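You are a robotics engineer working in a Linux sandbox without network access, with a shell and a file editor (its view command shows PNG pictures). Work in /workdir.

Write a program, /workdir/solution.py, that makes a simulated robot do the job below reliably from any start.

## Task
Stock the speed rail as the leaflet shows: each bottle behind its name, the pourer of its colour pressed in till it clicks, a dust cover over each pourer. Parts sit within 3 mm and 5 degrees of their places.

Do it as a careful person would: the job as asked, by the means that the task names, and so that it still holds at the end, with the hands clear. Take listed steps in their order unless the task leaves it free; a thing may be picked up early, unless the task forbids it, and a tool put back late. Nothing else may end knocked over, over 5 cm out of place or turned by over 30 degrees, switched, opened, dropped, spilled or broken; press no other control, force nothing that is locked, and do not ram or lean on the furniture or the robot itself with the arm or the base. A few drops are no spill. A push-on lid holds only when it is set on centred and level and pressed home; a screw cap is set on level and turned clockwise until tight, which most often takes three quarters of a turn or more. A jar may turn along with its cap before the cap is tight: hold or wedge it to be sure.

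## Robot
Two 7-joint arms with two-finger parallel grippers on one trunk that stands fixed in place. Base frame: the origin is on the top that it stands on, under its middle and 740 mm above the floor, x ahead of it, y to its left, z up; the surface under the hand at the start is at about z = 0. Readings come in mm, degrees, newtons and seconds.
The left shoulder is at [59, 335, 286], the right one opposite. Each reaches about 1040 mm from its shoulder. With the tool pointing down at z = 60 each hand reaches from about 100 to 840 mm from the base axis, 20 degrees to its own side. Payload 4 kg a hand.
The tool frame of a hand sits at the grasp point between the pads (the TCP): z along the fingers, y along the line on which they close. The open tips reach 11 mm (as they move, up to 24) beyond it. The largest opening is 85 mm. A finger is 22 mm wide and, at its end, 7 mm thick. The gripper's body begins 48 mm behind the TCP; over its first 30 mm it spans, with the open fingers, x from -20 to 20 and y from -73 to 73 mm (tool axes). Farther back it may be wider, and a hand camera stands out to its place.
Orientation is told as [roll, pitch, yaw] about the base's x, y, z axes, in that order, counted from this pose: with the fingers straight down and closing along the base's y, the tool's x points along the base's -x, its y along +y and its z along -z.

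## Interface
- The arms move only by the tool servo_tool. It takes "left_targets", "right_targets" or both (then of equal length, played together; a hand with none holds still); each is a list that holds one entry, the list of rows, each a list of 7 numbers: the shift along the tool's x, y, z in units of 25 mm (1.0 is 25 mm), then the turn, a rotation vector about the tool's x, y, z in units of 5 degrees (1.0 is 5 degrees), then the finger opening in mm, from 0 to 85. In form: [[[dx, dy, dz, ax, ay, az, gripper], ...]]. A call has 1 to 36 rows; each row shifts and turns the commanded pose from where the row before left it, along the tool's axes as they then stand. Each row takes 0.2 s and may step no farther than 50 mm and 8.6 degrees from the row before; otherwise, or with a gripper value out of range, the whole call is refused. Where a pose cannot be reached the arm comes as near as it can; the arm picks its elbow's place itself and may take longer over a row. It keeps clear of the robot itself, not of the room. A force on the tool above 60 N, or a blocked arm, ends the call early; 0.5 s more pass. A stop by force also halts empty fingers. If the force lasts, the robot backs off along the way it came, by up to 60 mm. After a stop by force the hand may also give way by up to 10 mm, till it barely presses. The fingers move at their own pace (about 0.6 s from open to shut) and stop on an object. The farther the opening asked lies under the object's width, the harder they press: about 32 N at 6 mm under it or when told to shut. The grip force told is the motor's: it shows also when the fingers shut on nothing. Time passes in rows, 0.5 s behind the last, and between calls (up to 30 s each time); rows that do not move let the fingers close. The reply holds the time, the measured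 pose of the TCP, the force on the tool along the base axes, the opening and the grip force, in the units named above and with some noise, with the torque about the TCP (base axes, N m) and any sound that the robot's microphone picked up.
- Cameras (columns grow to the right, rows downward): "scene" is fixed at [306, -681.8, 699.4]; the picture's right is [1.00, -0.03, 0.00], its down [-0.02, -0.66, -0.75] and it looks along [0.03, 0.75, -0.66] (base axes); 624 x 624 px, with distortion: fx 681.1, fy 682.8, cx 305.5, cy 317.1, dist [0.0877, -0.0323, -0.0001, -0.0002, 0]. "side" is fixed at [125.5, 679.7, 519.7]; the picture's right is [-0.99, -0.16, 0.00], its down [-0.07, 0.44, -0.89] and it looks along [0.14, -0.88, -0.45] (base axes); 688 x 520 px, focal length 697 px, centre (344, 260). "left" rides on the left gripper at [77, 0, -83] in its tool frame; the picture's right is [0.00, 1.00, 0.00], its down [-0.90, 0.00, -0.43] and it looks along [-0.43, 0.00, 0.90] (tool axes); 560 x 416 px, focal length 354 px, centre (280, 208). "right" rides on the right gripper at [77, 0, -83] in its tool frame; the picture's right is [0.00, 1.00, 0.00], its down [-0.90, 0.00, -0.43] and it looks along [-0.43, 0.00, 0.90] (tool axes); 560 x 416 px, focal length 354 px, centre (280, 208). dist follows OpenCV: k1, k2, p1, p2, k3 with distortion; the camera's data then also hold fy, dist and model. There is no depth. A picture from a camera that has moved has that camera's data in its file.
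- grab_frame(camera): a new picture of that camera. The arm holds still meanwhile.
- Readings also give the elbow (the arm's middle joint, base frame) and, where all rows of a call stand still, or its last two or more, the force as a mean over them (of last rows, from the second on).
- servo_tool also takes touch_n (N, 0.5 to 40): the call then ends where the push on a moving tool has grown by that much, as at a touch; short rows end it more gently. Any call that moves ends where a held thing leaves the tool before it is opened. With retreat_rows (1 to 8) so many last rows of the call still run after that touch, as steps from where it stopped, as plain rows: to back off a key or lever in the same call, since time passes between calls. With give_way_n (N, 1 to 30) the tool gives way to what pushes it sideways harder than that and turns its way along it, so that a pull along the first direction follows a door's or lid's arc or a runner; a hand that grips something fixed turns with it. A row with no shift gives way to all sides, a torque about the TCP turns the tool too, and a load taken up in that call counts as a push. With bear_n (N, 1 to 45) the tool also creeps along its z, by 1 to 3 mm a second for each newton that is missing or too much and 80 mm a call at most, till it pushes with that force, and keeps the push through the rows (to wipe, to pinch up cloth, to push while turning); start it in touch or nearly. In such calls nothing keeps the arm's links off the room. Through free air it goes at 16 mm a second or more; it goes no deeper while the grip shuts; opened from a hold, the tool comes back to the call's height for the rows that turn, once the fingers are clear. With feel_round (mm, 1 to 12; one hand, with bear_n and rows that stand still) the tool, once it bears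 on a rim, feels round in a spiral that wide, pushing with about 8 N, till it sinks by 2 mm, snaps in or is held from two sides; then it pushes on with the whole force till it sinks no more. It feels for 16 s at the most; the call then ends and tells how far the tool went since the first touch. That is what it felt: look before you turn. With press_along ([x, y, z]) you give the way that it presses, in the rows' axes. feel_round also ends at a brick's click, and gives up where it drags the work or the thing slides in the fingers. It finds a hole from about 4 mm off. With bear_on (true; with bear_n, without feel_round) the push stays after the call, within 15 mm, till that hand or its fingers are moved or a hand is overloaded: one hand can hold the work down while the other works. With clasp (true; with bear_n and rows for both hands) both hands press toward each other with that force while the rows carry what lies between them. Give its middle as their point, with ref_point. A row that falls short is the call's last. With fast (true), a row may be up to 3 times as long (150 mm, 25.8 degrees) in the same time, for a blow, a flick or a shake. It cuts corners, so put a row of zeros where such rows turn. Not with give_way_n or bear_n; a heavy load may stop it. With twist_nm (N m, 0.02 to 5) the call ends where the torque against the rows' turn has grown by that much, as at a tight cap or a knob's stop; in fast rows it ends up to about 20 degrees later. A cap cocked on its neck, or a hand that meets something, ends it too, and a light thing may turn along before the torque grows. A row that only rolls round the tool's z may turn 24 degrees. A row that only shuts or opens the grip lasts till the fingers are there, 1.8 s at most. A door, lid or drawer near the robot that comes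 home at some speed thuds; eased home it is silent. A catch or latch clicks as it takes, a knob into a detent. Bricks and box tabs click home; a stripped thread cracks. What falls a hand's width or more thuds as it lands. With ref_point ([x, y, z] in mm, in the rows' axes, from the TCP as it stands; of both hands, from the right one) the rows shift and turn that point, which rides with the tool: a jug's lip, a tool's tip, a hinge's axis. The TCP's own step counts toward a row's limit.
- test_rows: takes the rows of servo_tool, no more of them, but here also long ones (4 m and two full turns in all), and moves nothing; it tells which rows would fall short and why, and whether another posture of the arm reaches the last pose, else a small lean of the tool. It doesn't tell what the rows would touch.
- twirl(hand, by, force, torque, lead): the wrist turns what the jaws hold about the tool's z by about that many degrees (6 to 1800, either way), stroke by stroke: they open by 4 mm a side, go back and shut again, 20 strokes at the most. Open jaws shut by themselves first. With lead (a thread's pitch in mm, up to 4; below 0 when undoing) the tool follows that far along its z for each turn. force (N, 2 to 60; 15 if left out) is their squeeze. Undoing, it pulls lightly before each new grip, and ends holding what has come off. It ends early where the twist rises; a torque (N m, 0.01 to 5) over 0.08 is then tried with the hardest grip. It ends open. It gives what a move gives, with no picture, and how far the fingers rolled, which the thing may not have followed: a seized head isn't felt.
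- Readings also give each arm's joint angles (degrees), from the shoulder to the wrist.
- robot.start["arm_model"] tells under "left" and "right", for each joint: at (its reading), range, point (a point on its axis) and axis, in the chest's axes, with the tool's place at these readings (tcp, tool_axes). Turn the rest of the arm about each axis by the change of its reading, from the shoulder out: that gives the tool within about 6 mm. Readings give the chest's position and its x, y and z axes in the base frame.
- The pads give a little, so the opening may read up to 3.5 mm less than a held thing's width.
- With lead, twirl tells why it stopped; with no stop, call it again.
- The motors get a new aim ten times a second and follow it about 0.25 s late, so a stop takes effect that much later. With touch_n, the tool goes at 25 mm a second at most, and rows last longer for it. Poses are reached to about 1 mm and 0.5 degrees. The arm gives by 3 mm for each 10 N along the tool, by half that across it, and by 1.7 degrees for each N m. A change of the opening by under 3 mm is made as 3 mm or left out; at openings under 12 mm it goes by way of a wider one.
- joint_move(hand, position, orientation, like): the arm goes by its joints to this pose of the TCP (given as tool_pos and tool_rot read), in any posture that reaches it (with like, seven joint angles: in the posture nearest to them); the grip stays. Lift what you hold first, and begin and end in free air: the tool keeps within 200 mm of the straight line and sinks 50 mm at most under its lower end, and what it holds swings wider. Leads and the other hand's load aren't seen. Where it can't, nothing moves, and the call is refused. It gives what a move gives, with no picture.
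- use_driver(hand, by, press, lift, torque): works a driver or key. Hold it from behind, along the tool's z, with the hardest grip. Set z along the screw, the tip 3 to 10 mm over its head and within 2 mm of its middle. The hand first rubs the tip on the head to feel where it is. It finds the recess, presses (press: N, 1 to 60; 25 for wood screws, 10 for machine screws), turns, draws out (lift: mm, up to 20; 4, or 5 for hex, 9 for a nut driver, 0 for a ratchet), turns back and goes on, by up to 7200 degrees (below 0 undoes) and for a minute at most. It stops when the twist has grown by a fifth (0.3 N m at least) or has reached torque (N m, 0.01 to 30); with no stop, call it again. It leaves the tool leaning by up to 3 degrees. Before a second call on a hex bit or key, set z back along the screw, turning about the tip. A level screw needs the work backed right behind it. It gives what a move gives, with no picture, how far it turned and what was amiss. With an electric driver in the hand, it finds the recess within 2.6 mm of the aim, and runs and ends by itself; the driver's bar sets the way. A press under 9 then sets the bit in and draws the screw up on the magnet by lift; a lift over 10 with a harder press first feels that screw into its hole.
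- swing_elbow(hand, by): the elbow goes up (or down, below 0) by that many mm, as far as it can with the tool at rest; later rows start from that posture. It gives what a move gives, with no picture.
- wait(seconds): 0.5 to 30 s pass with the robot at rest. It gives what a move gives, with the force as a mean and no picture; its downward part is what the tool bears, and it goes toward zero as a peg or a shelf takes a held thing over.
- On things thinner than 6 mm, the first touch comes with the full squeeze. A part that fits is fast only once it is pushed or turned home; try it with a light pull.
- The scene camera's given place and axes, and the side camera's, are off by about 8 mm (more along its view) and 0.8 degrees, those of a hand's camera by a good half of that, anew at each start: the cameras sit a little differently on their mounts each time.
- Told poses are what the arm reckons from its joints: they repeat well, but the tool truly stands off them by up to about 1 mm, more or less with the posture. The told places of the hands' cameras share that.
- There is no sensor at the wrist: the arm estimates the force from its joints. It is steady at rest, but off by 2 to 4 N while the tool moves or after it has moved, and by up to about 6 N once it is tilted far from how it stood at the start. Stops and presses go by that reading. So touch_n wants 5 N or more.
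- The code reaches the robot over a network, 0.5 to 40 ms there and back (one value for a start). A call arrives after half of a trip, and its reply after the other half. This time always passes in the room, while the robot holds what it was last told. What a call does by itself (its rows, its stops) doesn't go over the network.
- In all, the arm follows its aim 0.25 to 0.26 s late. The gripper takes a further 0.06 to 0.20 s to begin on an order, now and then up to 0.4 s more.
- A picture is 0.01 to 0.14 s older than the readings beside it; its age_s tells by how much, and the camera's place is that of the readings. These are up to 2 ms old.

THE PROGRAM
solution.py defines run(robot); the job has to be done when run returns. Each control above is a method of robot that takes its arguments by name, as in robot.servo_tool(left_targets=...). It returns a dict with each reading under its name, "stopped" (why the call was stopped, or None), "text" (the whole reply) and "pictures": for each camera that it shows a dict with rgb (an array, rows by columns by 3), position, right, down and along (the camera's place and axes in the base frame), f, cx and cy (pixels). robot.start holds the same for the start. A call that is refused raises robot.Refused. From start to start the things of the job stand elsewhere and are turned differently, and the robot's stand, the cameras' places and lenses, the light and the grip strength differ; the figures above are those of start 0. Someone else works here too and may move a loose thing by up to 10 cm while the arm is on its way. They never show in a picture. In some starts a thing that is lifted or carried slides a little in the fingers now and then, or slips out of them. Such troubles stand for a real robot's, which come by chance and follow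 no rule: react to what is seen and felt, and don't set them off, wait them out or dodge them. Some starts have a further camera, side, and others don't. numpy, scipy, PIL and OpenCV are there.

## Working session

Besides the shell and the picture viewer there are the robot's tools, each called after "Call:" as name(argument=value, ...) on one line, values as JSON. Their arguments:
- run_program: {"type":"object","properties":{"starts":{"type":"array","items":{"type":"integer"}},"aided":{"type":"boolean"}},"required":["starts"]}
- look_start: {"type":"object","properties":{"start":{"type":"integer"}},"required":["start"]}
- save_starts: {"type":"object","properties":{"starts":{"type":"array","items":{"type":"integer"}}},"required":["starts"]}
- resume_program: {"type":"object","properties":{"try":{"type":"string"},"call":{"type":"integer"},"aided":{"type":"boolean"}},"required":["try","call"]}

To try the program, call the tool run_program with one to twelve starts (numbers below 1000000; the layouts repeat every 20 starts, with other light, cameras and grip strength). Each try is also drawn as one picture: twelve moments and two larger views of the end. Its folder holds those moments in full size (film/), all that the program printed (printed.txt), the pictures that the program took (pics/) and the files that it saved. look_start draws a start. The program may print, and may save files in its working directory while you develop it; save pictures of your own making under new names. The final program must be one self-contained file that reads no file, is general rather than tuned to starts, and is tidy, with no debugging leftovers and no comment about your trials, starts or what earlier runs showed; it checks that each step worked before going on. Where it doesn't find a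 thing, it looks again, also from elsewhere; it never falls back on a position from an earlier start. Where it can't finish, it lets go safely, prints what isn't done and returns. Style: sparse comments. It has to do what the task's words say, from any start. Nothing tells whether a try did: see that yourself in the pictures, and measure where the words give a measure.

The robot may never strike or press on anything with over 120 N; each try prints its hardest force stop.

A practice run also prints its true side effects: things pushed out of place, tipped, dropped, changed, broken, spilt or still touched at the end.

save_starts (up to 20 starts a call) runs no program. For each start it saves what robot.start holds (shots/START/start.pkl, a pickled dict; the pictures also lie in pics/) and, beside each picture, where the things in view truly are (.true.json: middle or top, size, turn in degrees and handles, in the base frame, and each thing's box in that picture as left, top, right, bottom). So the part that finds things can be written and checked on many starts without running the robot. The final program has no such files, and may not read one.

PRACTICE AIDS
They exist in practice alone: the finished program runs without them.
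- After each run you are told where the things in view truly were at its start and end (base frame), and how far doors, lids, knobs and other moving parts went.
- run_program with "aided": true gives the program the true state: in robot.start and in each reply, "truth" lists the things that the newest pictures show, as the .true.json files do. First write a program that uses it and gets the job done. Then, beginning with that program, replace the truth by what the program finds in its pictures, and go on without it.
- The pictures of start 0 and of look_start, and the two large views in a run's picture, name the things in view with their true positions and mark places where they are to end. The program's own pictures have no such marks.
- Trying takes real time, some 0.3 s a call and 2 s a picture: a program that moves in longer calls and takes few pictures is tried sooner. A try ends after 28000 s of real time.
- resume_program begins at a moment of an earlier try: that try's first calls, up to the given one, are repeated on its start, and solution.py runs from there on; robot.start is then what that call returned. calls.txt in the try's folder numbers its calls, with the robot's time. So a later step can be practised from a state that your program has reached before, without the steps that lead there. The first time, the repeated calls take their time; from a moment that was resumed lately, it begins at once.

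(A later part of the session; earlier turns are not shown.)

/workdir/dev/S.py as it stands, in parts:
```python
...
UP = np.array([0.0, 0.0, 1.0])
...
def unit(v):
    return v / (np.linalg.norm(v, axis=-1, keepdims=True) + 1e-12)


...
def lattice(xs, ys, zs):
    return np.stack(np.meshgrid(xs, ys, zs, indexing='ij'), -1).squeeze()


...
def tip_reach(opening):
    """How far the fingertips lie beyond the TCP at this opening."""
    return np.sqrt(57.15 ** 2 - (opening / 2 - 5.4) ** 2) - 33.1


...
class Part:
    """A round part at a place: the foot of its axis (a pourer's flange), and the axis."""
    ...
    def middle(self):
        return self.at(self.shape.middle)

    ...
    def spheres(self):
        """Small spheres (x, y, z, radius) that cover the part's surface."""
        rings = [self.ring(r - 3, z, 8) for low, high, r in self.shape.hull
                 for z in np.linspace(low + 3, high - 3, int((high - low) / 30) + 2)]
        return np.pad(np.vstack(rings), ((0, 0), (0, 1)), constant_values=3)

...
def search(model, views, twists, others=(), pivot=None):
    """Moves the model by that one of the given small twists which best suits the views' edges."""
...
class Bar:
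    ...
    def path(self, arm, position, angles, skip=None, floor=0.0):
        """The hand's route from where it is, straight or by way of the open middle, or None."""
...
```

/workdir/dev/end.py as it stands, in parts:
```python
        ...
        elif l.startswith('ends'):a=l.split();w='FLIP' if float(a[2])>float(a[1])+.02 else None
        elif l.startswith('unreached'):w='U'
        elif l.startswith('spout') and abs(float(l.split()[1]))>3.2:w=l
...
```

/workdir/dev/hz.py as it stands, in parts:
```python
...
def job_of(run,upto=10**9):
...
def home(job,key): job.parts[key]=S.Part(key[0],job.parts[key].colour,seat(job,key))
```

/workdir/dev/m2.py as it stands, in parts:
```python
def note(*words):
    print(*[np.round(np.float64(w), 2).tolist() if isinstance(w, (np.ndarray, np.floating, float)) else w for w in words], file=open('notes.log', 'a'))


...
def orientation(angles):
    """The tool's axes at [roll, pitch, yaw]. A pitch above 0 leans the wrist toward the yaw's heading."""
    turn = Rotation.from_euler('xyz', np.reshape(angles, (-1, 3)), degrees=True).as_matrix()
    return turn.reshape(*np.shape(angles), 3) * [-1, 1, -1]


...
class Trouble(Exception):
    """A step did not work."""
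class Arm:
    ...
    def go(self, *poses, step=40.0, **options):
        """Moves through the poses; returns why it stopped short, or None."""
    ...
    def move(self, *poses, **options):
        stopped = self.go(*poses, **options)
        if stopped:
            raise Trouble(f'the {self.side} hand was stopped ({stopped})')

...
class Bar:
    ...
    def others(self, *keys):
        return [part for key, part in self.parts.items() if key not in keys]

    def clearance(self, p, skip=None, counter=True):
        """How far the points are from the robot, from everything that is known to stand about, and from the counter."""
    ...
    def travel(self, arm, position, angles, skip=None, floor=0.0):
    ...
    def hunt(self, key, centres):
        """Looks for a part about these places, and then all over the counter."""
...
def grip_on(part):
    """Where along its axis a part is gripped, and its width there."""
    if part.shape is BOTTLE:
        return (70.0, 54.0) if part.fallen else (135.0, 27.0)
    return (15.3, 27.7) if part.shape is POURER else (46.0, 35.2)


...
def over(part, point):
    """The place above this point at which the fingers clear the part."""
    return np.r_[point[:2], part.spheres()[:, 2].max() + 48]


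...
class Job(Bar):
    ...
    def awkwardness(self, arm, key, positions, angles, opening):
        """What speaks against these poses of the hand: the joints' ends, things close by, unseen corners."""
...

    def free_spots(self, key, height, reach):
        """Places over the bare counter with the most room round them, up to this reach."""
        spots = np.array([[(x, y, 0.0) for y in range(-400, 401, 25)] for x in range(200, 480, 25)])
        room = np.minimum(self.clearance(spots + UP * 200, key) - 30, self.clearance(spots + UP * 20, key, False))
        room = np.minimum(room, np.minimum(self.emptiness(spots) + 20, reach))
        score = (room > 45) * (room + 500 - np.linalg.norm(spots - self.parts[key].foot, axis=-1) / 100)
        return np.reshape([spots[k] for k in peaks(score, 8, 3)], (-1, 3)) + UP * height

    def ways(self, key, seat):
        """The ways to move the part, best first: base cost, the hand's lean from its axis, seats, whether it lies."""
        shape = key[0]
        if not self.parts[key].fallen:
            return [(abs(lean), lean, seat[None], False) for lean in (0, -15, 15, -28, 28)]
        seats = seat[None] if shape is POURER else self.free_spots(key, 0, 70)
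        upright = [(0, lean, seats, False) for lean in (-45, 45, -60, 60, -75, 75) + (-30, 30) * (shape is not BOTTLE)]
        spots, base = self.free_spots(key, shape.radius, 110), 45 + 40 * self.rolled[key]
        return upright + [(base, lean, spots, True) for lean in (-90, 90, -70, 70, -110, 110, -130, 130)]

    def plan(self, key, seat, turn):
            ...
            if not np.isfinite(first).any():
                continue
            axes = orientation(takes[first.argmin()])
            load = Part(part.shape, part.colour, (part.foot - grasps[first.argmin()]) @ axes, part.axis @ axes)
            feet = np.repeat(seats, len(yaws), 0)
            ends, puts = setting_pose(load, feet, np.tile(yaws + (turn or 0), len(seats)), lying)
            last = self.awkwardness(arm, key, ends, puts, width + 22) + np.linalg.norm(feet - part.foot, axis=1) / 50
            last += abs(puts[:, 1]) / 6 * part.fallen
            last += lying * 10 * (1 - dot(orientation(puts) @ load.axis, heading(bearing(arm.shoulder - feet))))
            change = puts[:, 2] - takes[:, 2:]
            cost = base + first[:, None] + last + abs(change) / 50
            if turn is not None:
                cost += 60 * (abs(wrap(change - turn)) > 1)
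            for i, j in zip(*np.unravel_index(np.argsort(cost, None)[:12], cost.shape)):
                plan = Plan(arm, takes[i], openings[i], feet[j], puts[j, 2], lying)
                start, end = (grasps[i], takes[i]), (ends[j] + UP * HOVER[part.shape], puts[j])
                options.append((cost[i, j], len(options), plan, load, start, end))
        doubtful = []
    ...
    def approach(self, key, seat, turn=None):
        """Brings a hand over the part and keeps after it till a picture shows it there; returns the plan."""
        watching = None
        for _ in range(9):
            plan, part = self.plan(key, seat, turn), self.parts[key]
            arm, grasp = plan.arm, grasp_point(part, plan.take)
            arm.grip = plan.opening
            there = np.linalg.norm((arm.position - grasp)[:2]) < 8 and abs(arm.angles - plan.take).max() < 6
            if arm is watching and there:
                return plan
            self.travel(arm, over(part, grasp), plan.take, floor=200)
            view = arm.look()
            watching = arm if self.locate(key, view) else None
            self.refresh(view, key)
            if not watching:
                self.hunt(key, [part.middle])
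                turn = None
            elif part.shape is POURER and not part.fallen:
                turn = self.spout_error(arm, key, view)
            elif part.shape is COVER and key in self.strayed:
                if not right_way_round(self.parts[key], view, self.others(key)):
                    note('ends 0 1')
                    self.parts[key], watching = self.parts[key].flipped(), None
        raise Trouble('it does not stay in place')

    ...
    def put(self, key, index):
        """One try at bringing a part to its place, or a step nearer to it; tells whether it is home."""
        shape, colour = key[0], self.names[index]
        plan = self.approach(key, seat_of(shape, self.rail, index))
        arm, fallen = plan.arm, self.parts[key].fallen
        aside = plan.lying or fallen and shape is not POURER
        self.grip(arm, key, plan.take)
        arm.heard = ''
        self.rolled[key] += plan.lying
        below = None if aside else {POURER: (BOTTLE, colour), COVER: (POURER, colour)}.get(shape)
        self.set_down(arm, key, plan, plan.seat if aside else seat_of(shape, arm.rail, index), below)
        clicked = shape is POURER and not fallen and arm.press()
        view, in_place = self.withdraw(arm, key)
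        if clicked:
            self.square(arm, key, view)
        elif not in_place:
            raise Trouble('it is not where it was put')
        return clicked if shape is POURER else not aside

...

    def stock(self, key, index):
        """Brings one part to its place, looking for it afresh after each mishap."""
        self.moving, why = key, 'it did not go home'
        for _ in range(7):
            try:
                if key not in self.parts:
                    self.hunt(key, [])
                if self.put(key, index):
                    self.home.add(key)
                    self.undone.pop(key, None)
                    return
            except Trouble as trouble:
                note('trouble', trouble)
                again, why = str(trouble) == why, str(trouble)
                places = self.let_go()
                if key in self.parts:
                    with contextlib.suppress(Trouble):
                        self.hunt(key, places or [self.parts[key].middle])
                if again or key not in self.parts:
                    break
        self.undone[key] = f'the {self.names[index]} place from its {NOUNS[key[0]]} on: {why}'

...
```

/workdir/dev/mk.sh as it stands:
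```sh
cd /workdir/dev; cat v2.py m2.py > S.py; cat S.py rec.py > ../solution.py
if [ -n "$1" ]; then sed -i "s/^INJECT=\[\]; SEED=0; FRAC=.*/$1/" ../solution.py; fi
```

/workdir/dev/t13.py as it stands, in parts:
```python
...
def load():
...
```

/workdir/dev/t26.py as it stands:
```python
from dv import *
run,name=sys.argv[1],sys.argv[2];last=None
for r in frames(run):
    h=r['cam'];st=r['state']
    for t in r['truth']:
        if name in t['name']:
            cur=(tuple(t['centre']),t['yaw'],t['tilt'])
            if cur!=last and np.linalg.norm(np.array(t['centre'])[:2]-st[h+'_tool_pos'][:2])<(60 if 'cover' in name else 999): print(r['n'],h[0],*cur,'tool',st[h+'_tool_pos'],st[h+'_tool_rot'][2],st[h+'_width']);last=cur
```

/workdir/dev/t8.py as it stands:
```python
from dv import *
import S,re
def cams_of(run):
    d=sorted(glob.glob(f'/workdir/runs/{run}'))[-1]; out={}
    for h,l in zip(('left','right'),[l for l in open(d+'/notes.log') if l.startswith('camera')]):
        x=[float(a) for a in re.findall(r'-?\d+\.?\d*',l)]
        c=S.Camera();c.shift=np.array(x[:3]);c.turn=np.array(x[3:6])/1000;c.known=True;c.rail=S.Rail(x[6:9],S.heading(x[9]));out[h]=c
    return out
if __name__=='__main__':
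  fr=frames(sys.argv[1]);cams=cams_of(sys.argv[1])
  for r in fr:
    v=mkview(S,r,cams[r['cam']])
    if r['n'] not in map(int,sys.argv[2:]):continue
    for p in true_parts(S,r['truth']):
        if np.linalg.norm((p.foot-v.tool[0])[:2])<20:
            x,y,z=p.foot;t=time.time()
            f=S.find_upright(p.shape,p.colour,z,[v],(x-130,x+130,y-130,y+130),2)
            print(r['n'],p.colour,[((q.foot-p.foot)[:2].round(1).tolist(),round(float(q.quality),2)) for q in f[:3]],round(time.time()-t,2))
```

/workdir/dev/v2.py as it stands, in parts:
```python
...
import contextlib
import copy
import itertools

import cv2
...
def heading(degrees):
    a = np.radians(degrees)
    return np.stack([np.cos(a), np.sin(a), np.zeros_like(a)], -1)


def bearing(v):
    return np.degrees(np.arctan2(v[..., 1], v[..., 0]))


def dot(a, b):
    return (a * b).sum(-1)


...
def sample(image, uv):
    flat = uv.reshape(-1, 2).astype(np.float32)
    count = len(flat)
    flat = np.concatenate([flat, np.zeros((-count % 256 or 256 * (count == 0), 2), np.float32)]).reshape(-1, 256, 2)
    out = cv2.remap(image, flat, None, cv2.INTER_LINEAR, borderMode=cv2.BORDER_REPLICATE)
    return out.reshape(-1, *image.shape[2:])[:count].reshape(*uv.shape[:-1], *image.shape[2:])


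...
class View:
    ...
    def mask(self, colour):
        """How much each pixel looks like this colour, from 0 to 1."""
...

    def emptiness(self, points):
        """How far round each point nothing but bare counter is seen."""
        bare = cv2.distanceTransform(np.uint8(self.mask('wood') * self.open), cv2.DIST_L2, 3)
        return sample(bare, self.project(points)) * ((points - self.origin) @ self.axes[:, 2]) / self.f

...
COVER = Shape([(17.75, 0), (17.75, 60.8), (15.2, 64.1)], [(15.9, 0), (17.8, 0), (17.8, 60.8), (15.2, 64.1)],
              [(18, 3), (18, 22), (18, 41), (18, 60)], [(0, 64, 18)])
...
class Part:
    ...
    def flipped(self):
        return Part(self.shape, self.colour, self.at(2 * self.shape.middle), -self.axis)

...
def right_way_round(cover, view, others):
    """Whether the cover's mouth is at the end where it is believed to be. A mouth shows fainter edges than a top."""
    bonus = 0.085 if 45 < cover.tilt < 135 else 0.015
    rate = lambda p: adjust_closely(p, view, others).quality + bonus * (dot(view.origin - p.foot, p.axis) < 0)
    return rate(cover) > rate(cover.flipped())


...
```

```bash
cd /workdir/dev; cp v2.py v2_d.py; cp m2.py m2_d.py; cat > ed1.py <<'E'
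def edit(name, pairs):
    s=open(name).read()
    for a,b in pairs:
        assert s.count(a)==1,(name,s.count(a),a)
        s=s.replace(a,b)
    open(name,'w').write(s)
E
python - <<'E'
from ed1 import edit
edit('v2.py',[("import copy\n","import copy\nimport functools\n"),
('''    def emptiness(self, points):
        """How far round each point nothing but bare counter is seen."""
        bare = cv2.distanceTransform(np.uint8(self.mask('wood') * self.open), cv2.DIST_L2, 3)
        return sample(bare, ''','''    @functools.cached_property
    def bare(self):
        return cv2.distanceTransform(np.uint8(self.mask('wood') * self.open), cv2.DIST_L2, 3)

    def emptiness(self, points):
        """How far round each point nothing but bare counter is seen."""
        return sample(self.bare, ''')])
edit('m2.py',[
("""            last += lying * 10 * (1 - dot(orientation(puts) @ load.axis, heading(bearing(arm.shoulder - feet))))
""","""            if lying:
                last += self.prospect(key, feet, orientation(puts) @ load.axis)
"""),
("""    def free_spots(""",'''    def prospect(self, key, middles, axes):
        """How awkward it would be to take the part at a slant, once it lies in each of these ways."""
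        costs = []
        for arm, half_turns in itertools.product(self.arms, range(-2, 3)):
            angles = np.broadcast_arrays(0.0, 45 * (-1) ** half_turns, bearing(axes) + 180 * half_turns)
            costs.append(self.awkwardness(arm, key, middles, np.stack(angles, -1), grip_on(self.parts[key])[1] + 22))
        return np.minimum(np.min(costs, 0), 150)

    def free_spots('''),
("110), 45 + 40 * self.rolled[key]","110), 30 + 40 * self.rolled[key]"),
("""        watching = None
        for _ in range(9):""","""        watching, doubtful = None, key[0] is COVER and key in self.strayed
        for _ in range(9):"""),
("""            elif part.shape is COVER and key in self.strayed:
                if not right_way_round(self.parts[key], view, self.others(key)):
                    note('ends 0 1')
                    self.parts[key], watching = self.parts[key].flipped(), None""",
"""            elif doubtful and not right_way_round(self.parts[key], view, self.others(key)):
                note('ends 0 1')
                self.parts[key], watching, doubtful = self.parts[key].flipped(), None, False"""),
("""                self.hunt(key, [part.middle])
                turn = None""","""                self.hunt(key, [part.middle])
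                turn, doubtful = None, part.shape is COVER"""),
("        elif not in_place:\n","        elif not in_place and not aside:\n"),
("""        self.moving, why = key, 'it did not go home'
        for _ in range(7):""","""        self.moving, why = key, None
        for _ in range(10):"""),
("""                    self.undone.pop(key, None)
                    return
""","""                    self.undone.pop(key, None)
                    return
                why = None
"""),
("""on: {why}'""","""on: {why or "it did not go home"}'"""),
])
E
sh mk.sh "INJECT=['bottle','pourer','dust cover','twist']; SEED=7; FRAC=(0.1,0.9)"; awk 'length>120 && !/note\(/ {print FILENAME":"FNR": "$0}' v2.py m2.py; cat t25.py hz.py | head -70
```

```text
m2.py:4:     print(*[np.round(np.float64(w), 2).tolist() if isinstance(w, (np.ndarray, np.floating, float)) else w for w in words], file=open('notes.log', 'a'))
from hz import *
import collections
rng=np.random.default_rng(int(sys.argv[2]));S.note=lambda *a:N.append(a)
C=collections.Counter();N=[];T=[]
for run in sys.argv[1].split(','):
    job,fr,cams=job_of(run)
    for shape in S.NOUNS:
        for i in ((0,2,1,3) if shape is S.BOTTLE else range(4)):
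            key=(shape,i if shape is S.COVER else job.names[i]);old=job.parts[key]
            try: job.plan(key,seat(job,key),None)
            except S.Trouble: print('standing fails',run,key[1],S.NOUNS[shape])
            while 1:
                t=rng.uniform();mid=(old.foot*t+seat(job,key)*(1-t))*[1,1,0]+np.r_[rng.normal(size=2)*90,shape.radius-3*(shape is S.POURER)]
                ax=S.unit(S.heading(rng.uniform(0,360))-S.UP*.18*(shape is S.POURER));p=S.Part(shape,old.colour,mid-shape.middle*ax,ax);sp=p.spheres()
                if mid[0]>60 and (job.clearance(sp[:,:3]*[1,1,0]+S.UP*20,key)>3).all():break
            job.parts[key]=p;t=time.time()
            try:
                pl=job.plan(key,seat(job,key),None);kind='lying' if pl.lying else 'up';c=N[-1][1]
                if pl.lying:
                    ld=job.parts[key];ax=S.orientation(pl.take);load=S.Part(shape,'',(ld.foot-S.grasp_point(ld,pl.take))@ax,ld.axis@ax)
                    pos,an=S.setting_pose(load,pl.seat,pl.yaw,True);R=S.orientation(an);job.parts[key]=S.Part(shape,old.colour,pos+R@load.foot,R@load.axis)
                    try: kind+='>'+('lying' if job.plan(key,seat(job,key),None).lying else 'up')
                    except S.Trouble: kind+='>none'
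            except S.Trouble: kind,c='none',0
            T.append(time.time()-t);C[S.NOUNS[shape],kind]+=1
            if kind!='up':print(run,S.NOUNS[shape],mid.round(),round(S.bearing(p.axis)),kind,round(c),round(job.clearance(sp[:,:3]*[1,1,0]+S.UP*20,key).min()))
            home(job,key)
print(sorted(C.items()),np.mean(T),max(T))
from dv import *
import S,os
from t8 import cams_of
S.note=lambda *a:None
class Fake:
    def __init__(s,k): s.start=pickle.load(open(f'/workdir/shots/{k%20}/start.pkl','rb'))
def job_of(run,upto=10**9):
    k=int(run.split('start')[1]);job=S.Job(Fake(k));cams=cams_of(run);fr=frames(run)
    for arm in job.arms:
        arm.camera=cams[arm.side];arm.rail=cams[arm.side].rail;arm.reply=dict(arm.reply);arm.reply[arm.side+'_tool_pos']=arm.rest[0];arm.reply[arm.side+'_tool_rot']=arm.rest[1];arm.angles=arm.rest[1]
    job.rail=job.arms[1].rail
    job.views=[mkview(S,r,cams[r['cam']]) for r in fr if r['n']<28 and r['cam']!='scene']
    job.leaflet=S.find_leaflet(job.rail,job.views);job.names=list(S.HUES);cov=[]
    for r in fr:
        if r['n']>27: break
        for p in true_parts(S,r['truth']):
            if p.shape is not S.COVER: job.parts[p.shape,p.colour]=p
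            elif all(np.linalg.norm(p.foot-c.foot)>9 for c in cov): cov.append(p)
    for i,c in enumerate(sorted(cov,key=lambda p:-p.foot[1])): job.parts[S.COVER,i]=c
    row=np.array([p.foot for p in job.others() if p.shape is S.POURER]);job.block=row.mean(0)*[1,1,.5],np.linalg.svd(row-row.mean(0))[2][0]
    return job,fr,cams
def seat(job,key):
    i=key[1] if key[0] is S.COVER else job.names.index(key[1])
    return np.r_[job.rail.well(i)[:2],S.SEAT_HEIGHT[key[0]]]
def home(job,key): job.parts[key]=S.Part(key[0],job.parts[key].colour,seat(job,key))
```

```bash
cd /workdir/dev; sed -i 's/watching, doubtful/watching, unsure/; s/elif doubtful and not right/elif unsure and not right/; s/turn, doubtful = None/turn, unsure = None/' m2.py; sh mk.sh "INJECT=['bottle','pourer','dust cover','twist']; SEED=7; FRAC=(0.1,0.9)"; sed -i 's/if r\[.n.\]<28 and/if r["n"]<36 and/; s/r\[.n.\]>27/r["n"]>35/' hz.py; (timeout 500 python t25.py 022_start22,022_start41,020_start30 1 > /tmp/s0.txt 2>&1 &) ; timeout 500 python t25.py 022_start33,022_start35,020_start37 2 > /tmp/s1.txt 2>&1; sleep 10; cat /tmp/s0.txt /tmp/s1.txt
```

```text
022_start22 bottle [ 306. -230.   27.] 100 lying>up 44 8
022_start22 bottle [282. 272.  27.] -52 lying>up 58 20
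022_start22 bottle [494. 301.  27.] -38 lying>up 91 7
022_start22 pourer [291. -31.  14.] -125 lying>up 257 8
022_start22 pourer [ 262. -151.   14.] -135 lying>up 208 20
022_start22 dust cover [287.  83.  18.] 75 none 0 7
022_start22 dust cover [283. -45.  18.] 10 lying>up 221 5
022_start41 bottle [155. 145.  27.] 9 lying>up 79 20
022_start41 pourer [237. -87.  14.] 71 none 0 9
022_start41 pourer [248.  17.  14.] 90 none 0 6
022_start41 dust cover [442.   5.  18.] -47 lying>lying 230 18
022_start41 dust cover [ 427. -101.   18.] -102 lying>up 225 20
020_start30 bottle [211. 277.  27.] 31 lying>up 90 20
020_start30 pourer [320. 176.  14.] -153 none 0 7
020_start30 pourer [ 270. -194.   14.] 25 lying>lying 222 5
020_start30 pourer [424.  68.  14.] -77 none 0 7
020_start30 dust cover [451. 116.  18.] -5 lying>lying 242 19
020_start30 dust cover [487. -56.  18.] -64 lying>up 232 20
[(('bottle', 'lying>up'), 5), (('bottle', 'up'), 7), (('dust cover', 'lying>lying'), 2), (('dust cover', 'lying>up'), 3), (('dust cover', 'none'), 1), (('dust cover', 'up'), 6), (('pourer', 'lying>lying'), 1), (('pourer', 'lying>up'), 2), (('pourer', 'none'), 4), (('pourer', 'up'), 5)] 0.9764731658829583 2.6203536987304688
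022_start33 bottle [420. 222.  27.] -9 none 0 11
022_start33 bottle [407. 261.  27.] -90 lying>up 69 20
022_start33 pourer [291. -65.  14.] -74 none 0 3
022_start33 dust cover [358. 215.  18.] -109 lying>lying 252 20
022_start33 dust cover [ 512. -151.   18.] 93 none 0 14
022_start35 bottle [ 433. -266.   27.] 102 lying>up 67 4
022_start35 bottle [312. 185.  27.] 95 none 0 10
022_start35 pourer [ 144. -100.   14.] 116 lying>up 240 14
022_start35 pourer [ 297. -101.   14.] -80 none 0 5
022_start35 pourer [290.  34.  14.] 80 none 0 13
022_start35 dust cover [286.  25.  18.] 60 none 0 7
020_start37 bottle [ 407. -406.   27.] -45 lying>up 83 20
020_start37 bottle [176.  81.  27.] -29 lying>up 48 8
020_start37 bottle [443. 103.  27.] 5 lying>up 77 20
020_start37 pourer [357. 108.  14.] -112 lying>up 209 8
020_start37 pourer [ 271. -116.   14.] -43 none 0 6
020_start37 pourer [ 118. -155.   14.] 98 lying>up 218 20
020_start37 dust cover [ 496. -160.   18.] -91 none 0 11
020_start37 dust cover [ 533. -215.   18.] -1 lying>up 294 3
[(('bottle', 'lying>up'), 5), (('bottle', 'none'), 2), (('bottle', 'up'), 5), (('dust cover', 'lying>lying'), 1), (('dust cover', 'lying>up'), 1), (('dust cover', 'none'), 3), (('dust cover', 'up'), 7), (('pourer', 'lying>up'), 3), (('pourer', 'none'), 4), (('pourer', 'up'), 5)] 0.8919046852323744 2.247699499130249
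```

```bash
cd /workdir/dev; python - <<'E'
from ed1 import edit
edit('m2.py',[("""        costs = []
        for arm, half_turns""","""        costs, opening = [], grip_on(self.parts[key])[1] + 22
        for arm, half_turns"""),
("key, middles, np.stack(angles, -1), grip_on(self.parts[key])[1] + 22))","key, middles + UP * 13, np.stack(angles, -1), opening))")])
E
sh mk.sh "INJECT=['bottle','pourer','dust cover','twist']; SEED=7; FRAC=(0.1,0.9)"; (timeout 500 python t25.py 022_start22,022_start41,020_start30 1 > /tmp/s0.txt 2>&1 &) ; timeout 500 python t25.py 022_start33,022_start35,020_start37 2 > /tmp/s1.txt 2>&1; sleep 10; cat /tmp/s0.txt /tmp/s1.txt | grep -v -E 'none 0|bottle \['
```

```text
022_start22 pourer [291. -31.  14.] -125 lying>up 108 8
022_start22 pourer [ 207. -164.   14.] 102 lying>up 87 20
022_start22 pourer [ 262. -151.   14.] -135 lying>up 63 20
022_start22 dust cover [511. 300.  18.] -87 lying>up 102 20
022_start22 dust cover [283. -45.  18.] 10 lying>lying 89 5
022_start22 dust cover [ 509. -386.   18.] 46 lying>lying 112 20
022_start41 pourer [211. 107.  14.] 73 lying>up 91 20
022_start41 dust cover [435.  74.  18.] -104 lying>up 84 20
022_start41 dust cover [442.   5.  18.] -47 lying>up 94 18
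022_start41 dust cover [ 427. -101.   18.] -102 lying>up 86 20
020_start30 pourer [249. 171.  14.] 34 lying>up 91 20
020_start30 pourer [ 270. -194.   14.] 25 lying>up 106 5
020_start30 dust cover [430. 299.  18.] -48 lying>up 73 20
020_start30 dust cover [451. 116.  18.] -5 lying>up 98 19
020_start30 dust cover [487. -56.  18.] -64 lying>up 102 20
020_start30 dust cover [ 320. -376.   18.] 126 lying>up 65 20
[(('bottle', 'lying>up'), 6), (('bottle', 'up'), 6), (('dust cover', 'lying>lying'), 2), (('dust cover', 'lying>up'), 8), (('dust cover', 'none'), 1), (('dust cover', 'up'), 1), (('pourer', 'lying>up'), 6), (('pourer', 'none'), 4), (('pourer', 'up'), 2)] 1.0576120217641194 3.1939401626586914
022_start33 dust cover [358. 215.  18.] -109 lying>up 115 20
022_start33 dust cover [447.  86.  18.] 55 lying>lying 93 15
022_start35 pourer [ 144. -100.   14.] 116 lying>lying 126 14
022_start35 dust cover [ 306. -270.   18.] -30 lying>up 91 20
022_start35 dust cover [ 276. -339.   18.] 20 lying>lying 84 20
020_start37 pourer [357. 108.  14.] -112 lying>up 70 8
020_start37 pourer [ 118. -155.   14.] 98 lying>up 79 20
020_start37 dust cover [454.  69.  18.] 53 lying>up 64 20
020_start37 dust cover [ 533. -215.   18.] -1 lying>up 153 3
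020_start37 dust cover [ 280. -403.   18.] -97 lying>up 100 20
[(('bottle', 'lying>up'), 5), (('bottle', 'none'), 2), (('bottle', 'up'), 5), (('dust cover', 'lying>lying'), 2), (('dust cover', 'lying>up'), 5), (('dust cover', 'none'), 3), (('dust cover', 'up'), 2), (('pourer', 'lying>lying'), 1), (('pourer', 'lying>up'), 2), (('pourer', 'none'), 4), (('pourer', 'up'), 5)] 0.8454486462805006 2.081134080886841
```

```bash
cd /workdir/dev; sed -i 's/110), 30 + 40 \* self.rolled/110), 55 + 40 * self.rolled/' m2.py; sh mk.sh "INJECT=['bottle','pourer','dust cover','twist']; SEED=7; FRAC=(0.1,0.9)"; grep -n 'self.rolled' m2.py
```

```text
497:        self.moving, self.origin, self.undone, self.rolled = None, None, {}, collections.Counter()
537:        spots, base = self.free_spots(key, shape.radius, 110), 55 + 40 * self.rolled[key]
720:        self.rolled[key] += plan.lying
```

Call:
run_program(starts=[22,41,35], aided=true)

```text
start 22: the program ran to its end; ended at 904 s after 471 calls; force stops 0; side effects: none; picture: runs/024_start22/film.png
truly, at the start (base frame, mm): green house bottle middle [481.0, -227.0, 75.0], turned -118.0 degrees; dust cover middle [457.0, 123.0, 32.0], turned 171.0 degrees; yellow house bottle middle [319.0, 233.0, 75.0], turned -123.0 degrees; dust cover middle [471.0, 16.0, 32.0], turned 131.0 degrees; orange house bottle middle [188.0, -150.0, 75.0], turned -108.0 degrees; dust cover middle [459.0, -66.0, 32.0], turned -74.0 degrees; purple house bottle middle [475.0, 203.0, 75.0], turned -115.0 degrees; dust cover middle [500.0, -156.0, 32.0], turned -87.0 degrees; green pourer middle [207.0, 11.0, 49.0], turned -67.0 degrees; yellow pourer middle [245.0, 137.0, 49.0], turned -2.0 degrees; orange pourer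 middle [188.0, -53.0, 49.0], turned 63.0 degrees; purple pourer middle [226.0, 74.0, 49.0], turned 128.0 degrees; purple straw middle [415.0, 375.0, 88.0], turned -90.0 degrees; purple straw middle [370.0, 375.0, 88.0], turned -90.0 degrees; purple straw middle [325.0, 375.0, 88.0], turned -90.0 degrees; straw block middle [370.0, 375.0, 24.0], turned 0.0 degrees
truly, at the end (base frame, mm): green house bottle middle [361.0, 110.0, 79.0], turned -132.0 degrees; dust cover middle [457.0, 123.0, 32.0], turned 171.0 degrees; yellow house bottle middle [371.0, 4.0, 100.0], turned -145.0 degrees; dust cover middle [505.0, -52.0, 17.0], turned -131.0 degrees; orange house bottle middle [360.0, -49.0, 79.0], turned -108.0 degrees; dust cover middle [361.0, 109.0, 189.0], turned -104.0 degrees; purple house bottle middle [359.0, -131.0, 79.0], turned -107.0 degrees; dust cover middle [359.0, -132.0, 189.0], turned -87.0 degrees; green pourer middle [361.0, 110.0, 173.0], turned -90.0 degrees; yellow pourer middle [245.0, 137.0, 49.0], turned -2.0 degrees; orange pourer middle [294.0, -130.0, 13.0], turned -121.0 degrees; purple pourer middle [359.0, -131.0, 173.0], turned -90.0 degrees; purple straw middle [325.0, 375.0, 88.0], turned -90.0 degrees; purple straw middle [370.0, 375.0, 88.0], turned -90.0 degrees; ice cone middle [300.0, 480.0, 54.0], turned -90.0 degrees; purple straw middle [413.0, 377.0, 88.0], turned -90.0 degrees
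Not done: the yellow place from its bottle on: it is no longer between the fingers
Not done: the orange place from its pourer on: no hand has room to take it

start 41: the program ran to its end; ended at 603 s after 378 calls; force stops 0; side effects: none; picture: runs/024_start41/film.png
truly, at the start (base frame, mm): green house bottle middle [410.0, -321.0, 75.0], turned 22.0 degrees; dust cover middle [422.0, 53.0, 32.0], turned -153.0 degrees; yellow house bottle middle [200.0, 168.0, 75.0], turned -95.0 degrees; dust cover middle [443.0, -36.0, 32.0], turned -96.0 degrees; orange house bottle middle [285.0, -338.0, 75.0], turned 144.0 degrees; dust cover middle [425.0, -109.0, 32.0], turned -95.0 degrees; purple house bottle middle [415.0, 164.0, 75.0], turned -85.0 degrees; dust cover middle [413.0, -223.0, 32.0], turned -75.0 degrees; green pourer middle [171.0, -118.0, 49.0], turned -39.0 degrees; yellow pourer middle [147.0, 12.0, 49.0], turned 26.0 degrees; orange pourer middle [183.0, -183.0, 49.0], turned 91.0 degrees; purple pourer middle [159.0, -53.0, 49.0], turned 156.0 degrees; purple straw middle [365.0, 325.0, 88.0], turned -90.0 degrees; leaflet middle [582.0, -64.0, 133.0], turned -88.0 degrees; purple straw middle [320.0, 325.0, 88.0], turned -90.0 degrees; purple straw middle [275.0, 325.0, 88.0], turned -90.0 degrees
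truly, at the end (base frame, mm): green house bottle middle [311.0, 60.0, 79.0], turned 6.0 degrees; dust cover middle [311.0, 59.0, 189.0], turned -152.0 degrees; yellow house bottle middle [311.0, -21.0, 79.0], turned -18.0 degrees; dust cover middle [311.0, -21.0, 189.0], turned -96.0 degrees; orange house bottle middle [310.0, -99.0, 79.0], turned -26.0 degrees; dust cover middle [311.0, -98.0, 189.0], turned 152.0 degrees; purple house bottle middle [310.0, -181.0, 79.0], turned -76.0 degrees; dust cover middle [311.0, -182.0, 189.0], turned -75.0 degrees; green pourer middle [311.0, 60.0, 173.0], turned -89.0 degrees; yellow pourer middle [311.0, -21.0, 173.0], turned -91.0 degrees; orange pourer middle [310.0, -99.0, 173.0], turned -89.0 degrees; purple pourer middle [310.0, -181.0, 173.0], turned -90.0 degrees; purple straw middle [275.0, 325.0, 88.0], turned -90.0 degrees; purple straw middle [320.0, 325.0, 88.0], turned -90.0 degrees; ice cone middle [250.0, 430.0, 54.0], turned -90.0 degrees; ice cone middle [340.0, 430.0, 54.0], turned -20.0 degrees

start 35: the program ran to its end; ended at 656 s after 361 calls; force stops 0; side effects: none; picture: runs/024_start35/film.png
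truly, at the start (base frame, mm): green house bottle middle [479.0, -292.0, 75.0], turned -17.0 degrees; dust cover middle [485.0, 83.0, 32.0], turned -1.0 degrees; yellow house bottle middle [302.0, 237.0, 75.0], turned -121.0 degrees; dust cover middle [457.0, -22.0, 32.0], turned -91.0 degrees; orange house bottle middle [362.0, -345.0, 75.0], turned -61.0 degrees; dust cover middle [487.0, -95.0, 32.0], turned -57.0 degrees; purple house bottle middle [402.0, 209.0, 75.0], turned -32.0 degrees; dust cover middle [453.0, -188.0, 32.0], turned 163.0 degrees; green pourer middle [210.0, -100.0, 49.0], turned -55.0 degrees; yellow pourer middle [221.0, 32.0, 49.0], turned 10.0 degrees; orange pourer middle [205.0, -166.0, 49.0], turned 75.0 degrees; purple pourer middle [215.0, -34.0, 49.0], turned 140.0 degrees; purple straw middle [415.0, 325.0, 88.0], turned -90.0 degrees; purple straw middle [370.0, 325.0, 88.0], turned -90.0 degrees; leaflet middle [638.0, -69.0, 133.0], turned -87.0 degrees; purple straw middle [325.0, 325.0, 88.0], turned -90.0 degrees
truly, at the end (base frame, mm): green house bottle middle [360.0, 60.0, 79.0], turned -17.0 degrees; dust cover middle [485.0, 83.0, 32.0], turned -1.0 degrees; yellow house bottle middle [359.0, -20.0, 79.0], turned -57.0 degrees; dust cover middle [359.0, -19.0, 189.0], turned 14.0 degrees; orange house bottle middle [359.0, -101.0, 79.0], turned 127.0 degrees; dust cover middle [359.0, -102.0, 189.0], turned -87.0 degrees; purple house bottle middle [360.0, -180.0, 79.0], turned -27.0 degrees; dust cover middle [360.0, -181.0, 189.0], turned 163.0 degrees; green pourer middle [260.0, -69.0, 13.0], turned -17.0 degrees; yellow pourer middle [359.0, -20.0, 173.0], turned -91.0 degrees; orange pourer middle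 [359.0, -101.0, 173.0], turned -91.0 degrees; purple pourer middle [360.0, -180.0, 173.0], turned -90.0 degrees; purple straw middle [325.0, 325.0, 88.0], turned -90.0 degrees; ice cone middle [300.0, 430.0, 54.0], turned -90.0 degrees; purple straw middle [370.0, 325.0, 88.0], turned -90.0 degrees; ice cone middle [390.0, 430.0, 54.0], turned -20.0 degrees
Not done: the green place from its pourer on: no hand has room to take it
```

```bash
cd /workdir/dev; python end.py '024_*'
```

```text
024_start22 Not done: the yellow place from its bottle on: it is no longer between the fingers
Not done: the orange place from its pourer on: no hand has room to take it

  [explore] s(475,204,75) t0 q0.89 s(475,205,75) t0 q0.59 
  [bottle yellow] I14 s- s(337,-12,63) t146 q0.61 s(366,15,74) t152 q0.56 T:no hand has room to take i s(367,15,72) t154 q0.55 pr24/-40L T:it is no longer between th s(366,14,74) t154 q0.52 pr-25/40L T:it has shifted in the fing s- s(340,-7,62) t147 q0.59 s(367,15,75) t153 q0.55 pr24/-40L T:it is no longer between th s(367,14,76) t154 q0.55 pr25/-40L T:it is no longer between th s(367,15,75) t153 q0.55 
  [bottle yellow] pr24/-40L T:it is no longer between th s- s(366,16,74) t151 q0.55 T:no hand has room to take i s(366,15,74) t153 q0.56 pr-23/40L T:it is no longer between th s(368,14,72) t156 q0.51 pr27/-40L T:it is no longer between th s(367,14,74) t154 q0.55 
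  [pourer green] spout -14.95 ok 
  [pourer orange] I4 s(290,-122,16) t104 q0.86 T:no hand has room to take i s(290,-122,16) t103 q0.87 T:no hand has room to take i s(290,-122,16) t103 q0.87 
  [pourer purple] spout 6.05 ok 
  [pourer orange] T:no hand has room to take i s(289,-124,14) t104 q0.83 T:no hand has room to take i s(288,-124,13) t105 q0.86 
  [cover green] s- s(472,16,32) t180 q0.67 T:no hand has room to take i s(471,17,32) t0 q0.67 I9 s(507,-52,18) t92 q0.75 s(459,-98,17) t93 q0.76 pl-3/0L ok pl-30/60 ok
024_start35 Not done: the green place from its pourer on: no hand has room to take it

  [bottle purple] I3 s(402,186,75) t0 q0.69 ok 
  [pourer green] I6 s(262,-61,15) t103 q0.86 T:no hand has room to take i s(262,-61,16) t104 q0.86 T:no hand has room to take i s(262,-61,15) t104 q0.87 
  [pourer yellow] spout 78.66 ok 
  [pourer orange] spout -170.9 ok 
  [pourer purple] spout 8.1 ok 
  [pourer green] T:no hand has room to take i s(262,-60,16) t105 q0.74 s(262,-61,16) t102 q0.76 T:no hand has room to take i s(262,-61,14) t102 q0.76 
  [cover yellow] I7 s(457,-11,16) t89 q0.75 pr1/0L ok pr-30/60 ok
024_start41 

  [bottle green] I4 s(397,-276,75) t0 q0.78 ok 
  [pourer green] spout -14.05 ok 
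  [pourer yellow] spout 77.75 I6 ok spout 26.75 ok 
  [pourer orange] spout -171.05 ok 
  [pourer purple] spout 8.95 ok 
  [cover orange] I11 s(451,-222,15) t91 q0.85 s(449,-220,14) t89 q0.72 T:no hand has room to take i s(449,-220,15) t89 q0.71 T:no hand has room to take i s(450,-220,16) t90 q0.73 
  [cover orange] pl20/20L ok pl45/-45 ok
```

```bash
cd /workdir/runs; python - <<'E'
import glob,re,os,numpy as np
n=0
for d in sorted(glob.glob('0*')):
    if not os.path.exists(d+'/notes.log'): continue
    T=open(d+'/notes.log').read()
    if 'INJECT' in T: continue
    n+=1;cur='';out=[];prev=''
    for l in T.splitlines():
        if l.startswith('=='):cur=l[3:].strip()
        if l.startswith('in hand'):
            try:
                v=eval(re.search(r'\[.*?\]',l).group().replace('np.float64',''))
                if np.linalg.norm(v)>3: out.append(f'{cur}: {np.round(v).astype(int).tolist()}')
            except Exception as e: pass
        if 'slipped' in l: out.append(f'{cur}: SLIP')
    if out: print(d,'; '.join(out))
print(n)
E
grep -h -B1 'left the tool' 023_start60/calls.log | cut -c1-200; grep -c . 023_start60/calls.txt; grep -n -i -E 'left the|thud' 023_start60/calls.log 021_start57/calls.log | cut -c1-330
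```

```text
011_start36 bottle yellow: [1, 0, 5]
012_start34 pourer orange: [-3, 0, 1]
014_start41 pourer purple: [-3, 1, 1]
014_start46 bottle green: SLIP; pourer purple: [2, 1, 23]
014_start47 dust cover green: [3, -1, -2]
015_start38 pourer orange: [-3, 0, 1]
015_start42 pourer yellow: [-2, 0, 3]
015_start45 pourer yellow: [-2, -1, 2]
021_start56 pourer orange: [1, 0, 5]
021_start57 bottle yellow: SLIP; pourer yellow: [1, 0, 4]
023_start60 bottle green: SLIP
023_start64 pourer yellow: [-2, 0, 2]; pourer orange: [-3, 1, 2]
023_start67 pourer yellow: [-1, 0, 5]
023_start68 pourer yellow: [-2, -1, 4]
56
35 t=77.8 servo r [403.6, -329.3, 147.2] [-0.1, 0.3, -30.2] F[1.5, -0.1, 0.6] w27.6/45.0 ez669 j7 124  
36 t=79.0 servo r [402.0, -308.8, 225.9] [-0.2, 0.1, -30.3] F[0.9, -0.5, -1.2] w0.0/34.8 ez689 j7 129 stopped in row 4 (right hand): the held thing left the tool; the commanded pose is now the 
258
023_start60/calls.log:36:36 t=79.0 servo r [402.0, -308.8, 225.9] [-0.2, 0.1, -30.3] F[0.9, -0.5, -1.2] w0.0/34.8 ez689 j7 129 stopped in row 4 (right hand): the held thing left the tool; the commanded pose is now the 
021_start57/calls.log:66:66 t=121.0 servo r [246.3, 129.6, 236.2] [0.1, 0.2, -45.0] F[0.5, 0.3, 0.6] w0.0/23.5 ez626 j7 45 stopped in row 4 (right hand): the held thing left the tool; the commanded pose is now the 
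```

```bash
cd /workdir/runs; grep -n -A16 '== pourer purple' 014_start46/notes.log | cut -c1-160; grep -A8 '== bottle green' 014_start46/notes.log | cut -c1-160; cat 014_start46/printed.txt; grep -B1 'left the tool' 0*_start*/calls.log | grep -E '^0(0|10|11|12|13|14|15)' | cut -c1-170 | head -40; cd ../dev; python t26.py 014_start46 "purple pourer"
```

```text
115:== pourer purple
116-plan 6.83 right [-0.0, 0.0, -45.0] [0.0, 0.0, -45.0]
117-locate [1.14, -0.14, 0.0] 0.67
118-plan 19.06 right [-0.0, 0.0, -30.0] [0.0, 0.0, -252.92]
119-locate [0.02, -0.1, 0.0] 0.68
120-plan 16.2 right [-0.0, 0.0, -30.0] [0.0, 0.0, -251.92]
121-before [0.5, 0.05, 0.0] 0.72
122-in hand 8.0 [1.84, 0.95, 22.52] 0.14 0.82
123-base [-2.68, -1.27, 0.0] 0.79
124-touch True [0.55, 0.0, 4.57]
125-press snap
126-placed [0.83, 0.95, 0.0] 0.81
127-locate [-0.24, -0.76, 0.0] 0.84
128-locate [-0.23, 0.49, 0.0] 0.89
129-locate [0.44, 0.59, 0.0] 0.72
130-== dust cover green
131-plan 16.36 right [-0.0, 0.0, -105.0] [0.0, 0.0, -105.0]
== bottle green
plan 10.4 right [-0.0, 0.0, -15.0] [0.0, 0.0, -15.0]
locate [-0.66, 1.01, 0.0] 0.69
locate [-2.94, 0.45, 0.0] 0.82
plan 7.53 right [-0.0, 0.0, -15.0] [0.0, 0.0, -15.0]
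before [0.67, -0.06, 0.0] 0.44
trouble it slipped out of the fingers
spot [484.1, -192.7, 75.0] 0 0 0.72
plan 7.89 right [-0.0, 0.0, -255.0] [0.0, 0.0, -240.0]
010_start32/calls.log-71 pic left
010_start32/calls.log:72 t=125.3 servo l [441.0, 239.6, 302.4] [0.0, 0.1, 89.9] F[-0.6, -1.1, 0.1] w0.0/23.3 ez661 j7 49 stopped in row 4 (left hand): the held thing left
014_start46/calls.log-33 t=86.6 servo r [487.6, -191.4, 147.0] [0.0, 0.1, -15.2] F[0.1, -0.4, 0.4] w27.3/41.8 ez630 j7 122  
014_start46/calls.log:34 t=87.8 servo r [483.3, -181.5, 226.8] [0.0, -0.1, -15.3] F[-0.2, -0.3, -1.1] w0.0/29.7 ez653 j7 125 stopped in row 4 (right hand): the held thing
6 l (244.0, 126.0, 49.0) 136.0 0 tool [300.2, -1.0, 400.2] 90.1 85.3
152 r (361.0, -82.0, 195.0) -75.0 2 tool [360.3, -81.5, 228.2] 108.2 8.0
158 r (360.0, -80.0, 173.0) -74.0 0 tool [358.7, -79.9, 258.9] 108.1 29.6
```

```bash
cd /workdir/dev; cp m2.py m2_e.py; python - <<'E'
from ed1 import edit
edit('m2.py',[
("""    def stock(self, key, index):""",'''    def nudge(self, key):
        """Pushes a fallen part a little way toward more room, with the fingers shut; tells whether it could."""
        part, options = self.parts[key], []
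        points = part.spheres()[:, :3]
        tips = np.r_[part.middle[:2], max(points[:, 2].min(), 3) + 4]
        for arm, way in itertools.product(self.arms, heading(np.arange(0, 360, 15.0))):
            angles = lattice(0.0, (0, -25, 25), np.arange(-90, 361, 15.0) * arm.sign).reshape(-1, 3)
            start = tips - (((tips - points) @ way).max() + 20) * way - tip_reach(0) * orientation(angles)[..., 2]
            cost = np.max([self.awkwardness(arm, key, start + far * way, angles, 0) for far in (0, 40, 80)], 0)
            cost -= 2 * np.min([self.clearance(points + far * way, key, False) for far in (30, 60)])
            options.append((cost.min(), len(options), arm, way, start[cost.argmin()], angles[cost.argmin()]))
        cost, _, arm, way, start, angles = min(options)
        note('nudge', cost, arm.side, bearing(way), start, angles)
        if cost < np.inf:
            with contextlib.suppress(Trouble):
                arm.grip = 0.0
                self.travel(arm, over(part, start), angles, floor=200)
                if not arm.go((start, None), step=10, touch_n=8):
                    arm.go((start + 80 * way, None), step=10, touch_n=10)
                arm.move((over(part, arm.position), None))
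                return True
        return False

    def stock(self, key, index):'''),
("""        for _ in range(10):
            try:
                if key not in self.parts:""","""        for _ in range(12):
            try:
                if key not in self.parts:"""),
("""                if key in self.parts:
                    with contextlib.suppress(Trouble):
                        self.hunt(key, places or""","""                if key in self.parts:
                    if again and key in self.undone and self.parts[key].fallen:
                        again, places = not self.nudge(key), []
                    with contextlib.suppress(Trouble):
                        self.hunt(key, places or"""),
])
s=open('end.py').read()
s=s.replace("        elif l.startswith('unreached')","        elif l.startswith('nudge'):w='N'+' '.join(l.split()[1:4])\n        elif l.startswith('unreached')")
open('end.py','w').write(s)
E
sh mk.sh "INJECT=['pourer*']; SEED=3; FRAC=(0.1,0.6)"; cat > t44.py <<'E'
from hz import *
N=[];S.note=lambda *a:N.append(a)
class Stop(Exception):pass
def trav(*a,**k): raise S.Trouble('x')
for run,shape,col,mid,ax in [('022_start35',S.POURER,'green',(288,44,14),3),('022_start35',S.POURER,'green',(262,-61,14),90),('022_start35',S.POURER,'green',(298,-61,14),-90),('022_start22',S.POURER,'orange',(290,-122,14),-121),('022_start22',S.COVER,1,(430,-122,18),90)]:
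    job,fr,cams=job_of(run);job.travel=trav
    for c in S.HUES: home(job,(S.BOTTLE,c))
    a=S.unit(S.heading(ax)-S.UP*.2*(shape is S.POURER));job.parts[shape,col]=S.Part(shape,'green',np.array(mid)-shape.middle*a,a)
    t=time.time();job.nudge((shape,col));print(N[-1],round(time.time()-t,1))
E
python t44.py
```

```text
('nudge', np.float64(inf), 'left', np.float64(0.0), array([238.61,  44.  ,  30.79]), array([  0.,   0., -90.])) 1.0
('nudge', np.float64(40.31708825512539), 'left', np.float64(90.0), array([ 262.  , -110.38,   30.79]), array([0., 0., 0.])) 1.0
('nudge', np.float64(inf), 'left', np.float64(0.0), array([263.81, -61.  ,  30.79]), array([  0.,   0., -90.])) 1.0
('nudge', np.float64(-18.100366444828282), 'left', np.float64(-105.0), array([292.62, -74.68,  28.56]), array([  0., -25.,   0.])) 0.9
('nudge', np.float64(71.68712694781905), 'right', np.float64(75.0), array([ 421.59, -180.86,   28.64]), array([  0.,  25., -60.])) 1.0
```

```bash
cd /workdir/dev; sed -i 's/lattice(0.0, (0, -25, 25),/lattice(0.0, (0, -12, 12, -25, 25),/; s/for far in (0, 40, 80)\]/for far in (0, 30, 60)]/; s/start + 80 \* way/start + 60 * way/; s/for far in (30, 60)\]/for far in (25, 50)]/' m2.py; sh mk.sh "INJECT=['pourer*']; SEED=3; FRAC=(0.1,0.6)"; python t44.py
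```

```text
('nudge', np.float64(50.37447515215706), 'right', np.float64(-105.0), array([293.92,  85.22,  30.27]), array([  0., -12., -15.])) 1.9
('nudge', np.float64(38.71615937069804), 'left', np.float64(90.0), array([ 262.  , -110.38,   30.79]), array([0., 0., 0.])) 1.9
('nudge', np.float64(15.59699575718852), 'left', np.float64(90.0), array([ 287.94, -128.62,   28.56]), array([  0., -25.,   0.])) 2.1
('nudge', np.float64(-18.558999828903698), 'left', np.float64(-105.0), array([292.62, -74.68,  28.56]), array([  0., -25.,   0.])) 2.1
('nudge', np.float64(46.92199341050269), 'right', np.float64(105.00000000000001), array([ 447.72, -169.68,   30.35]), array([   0.,  -12., -150.])) 2.1
```

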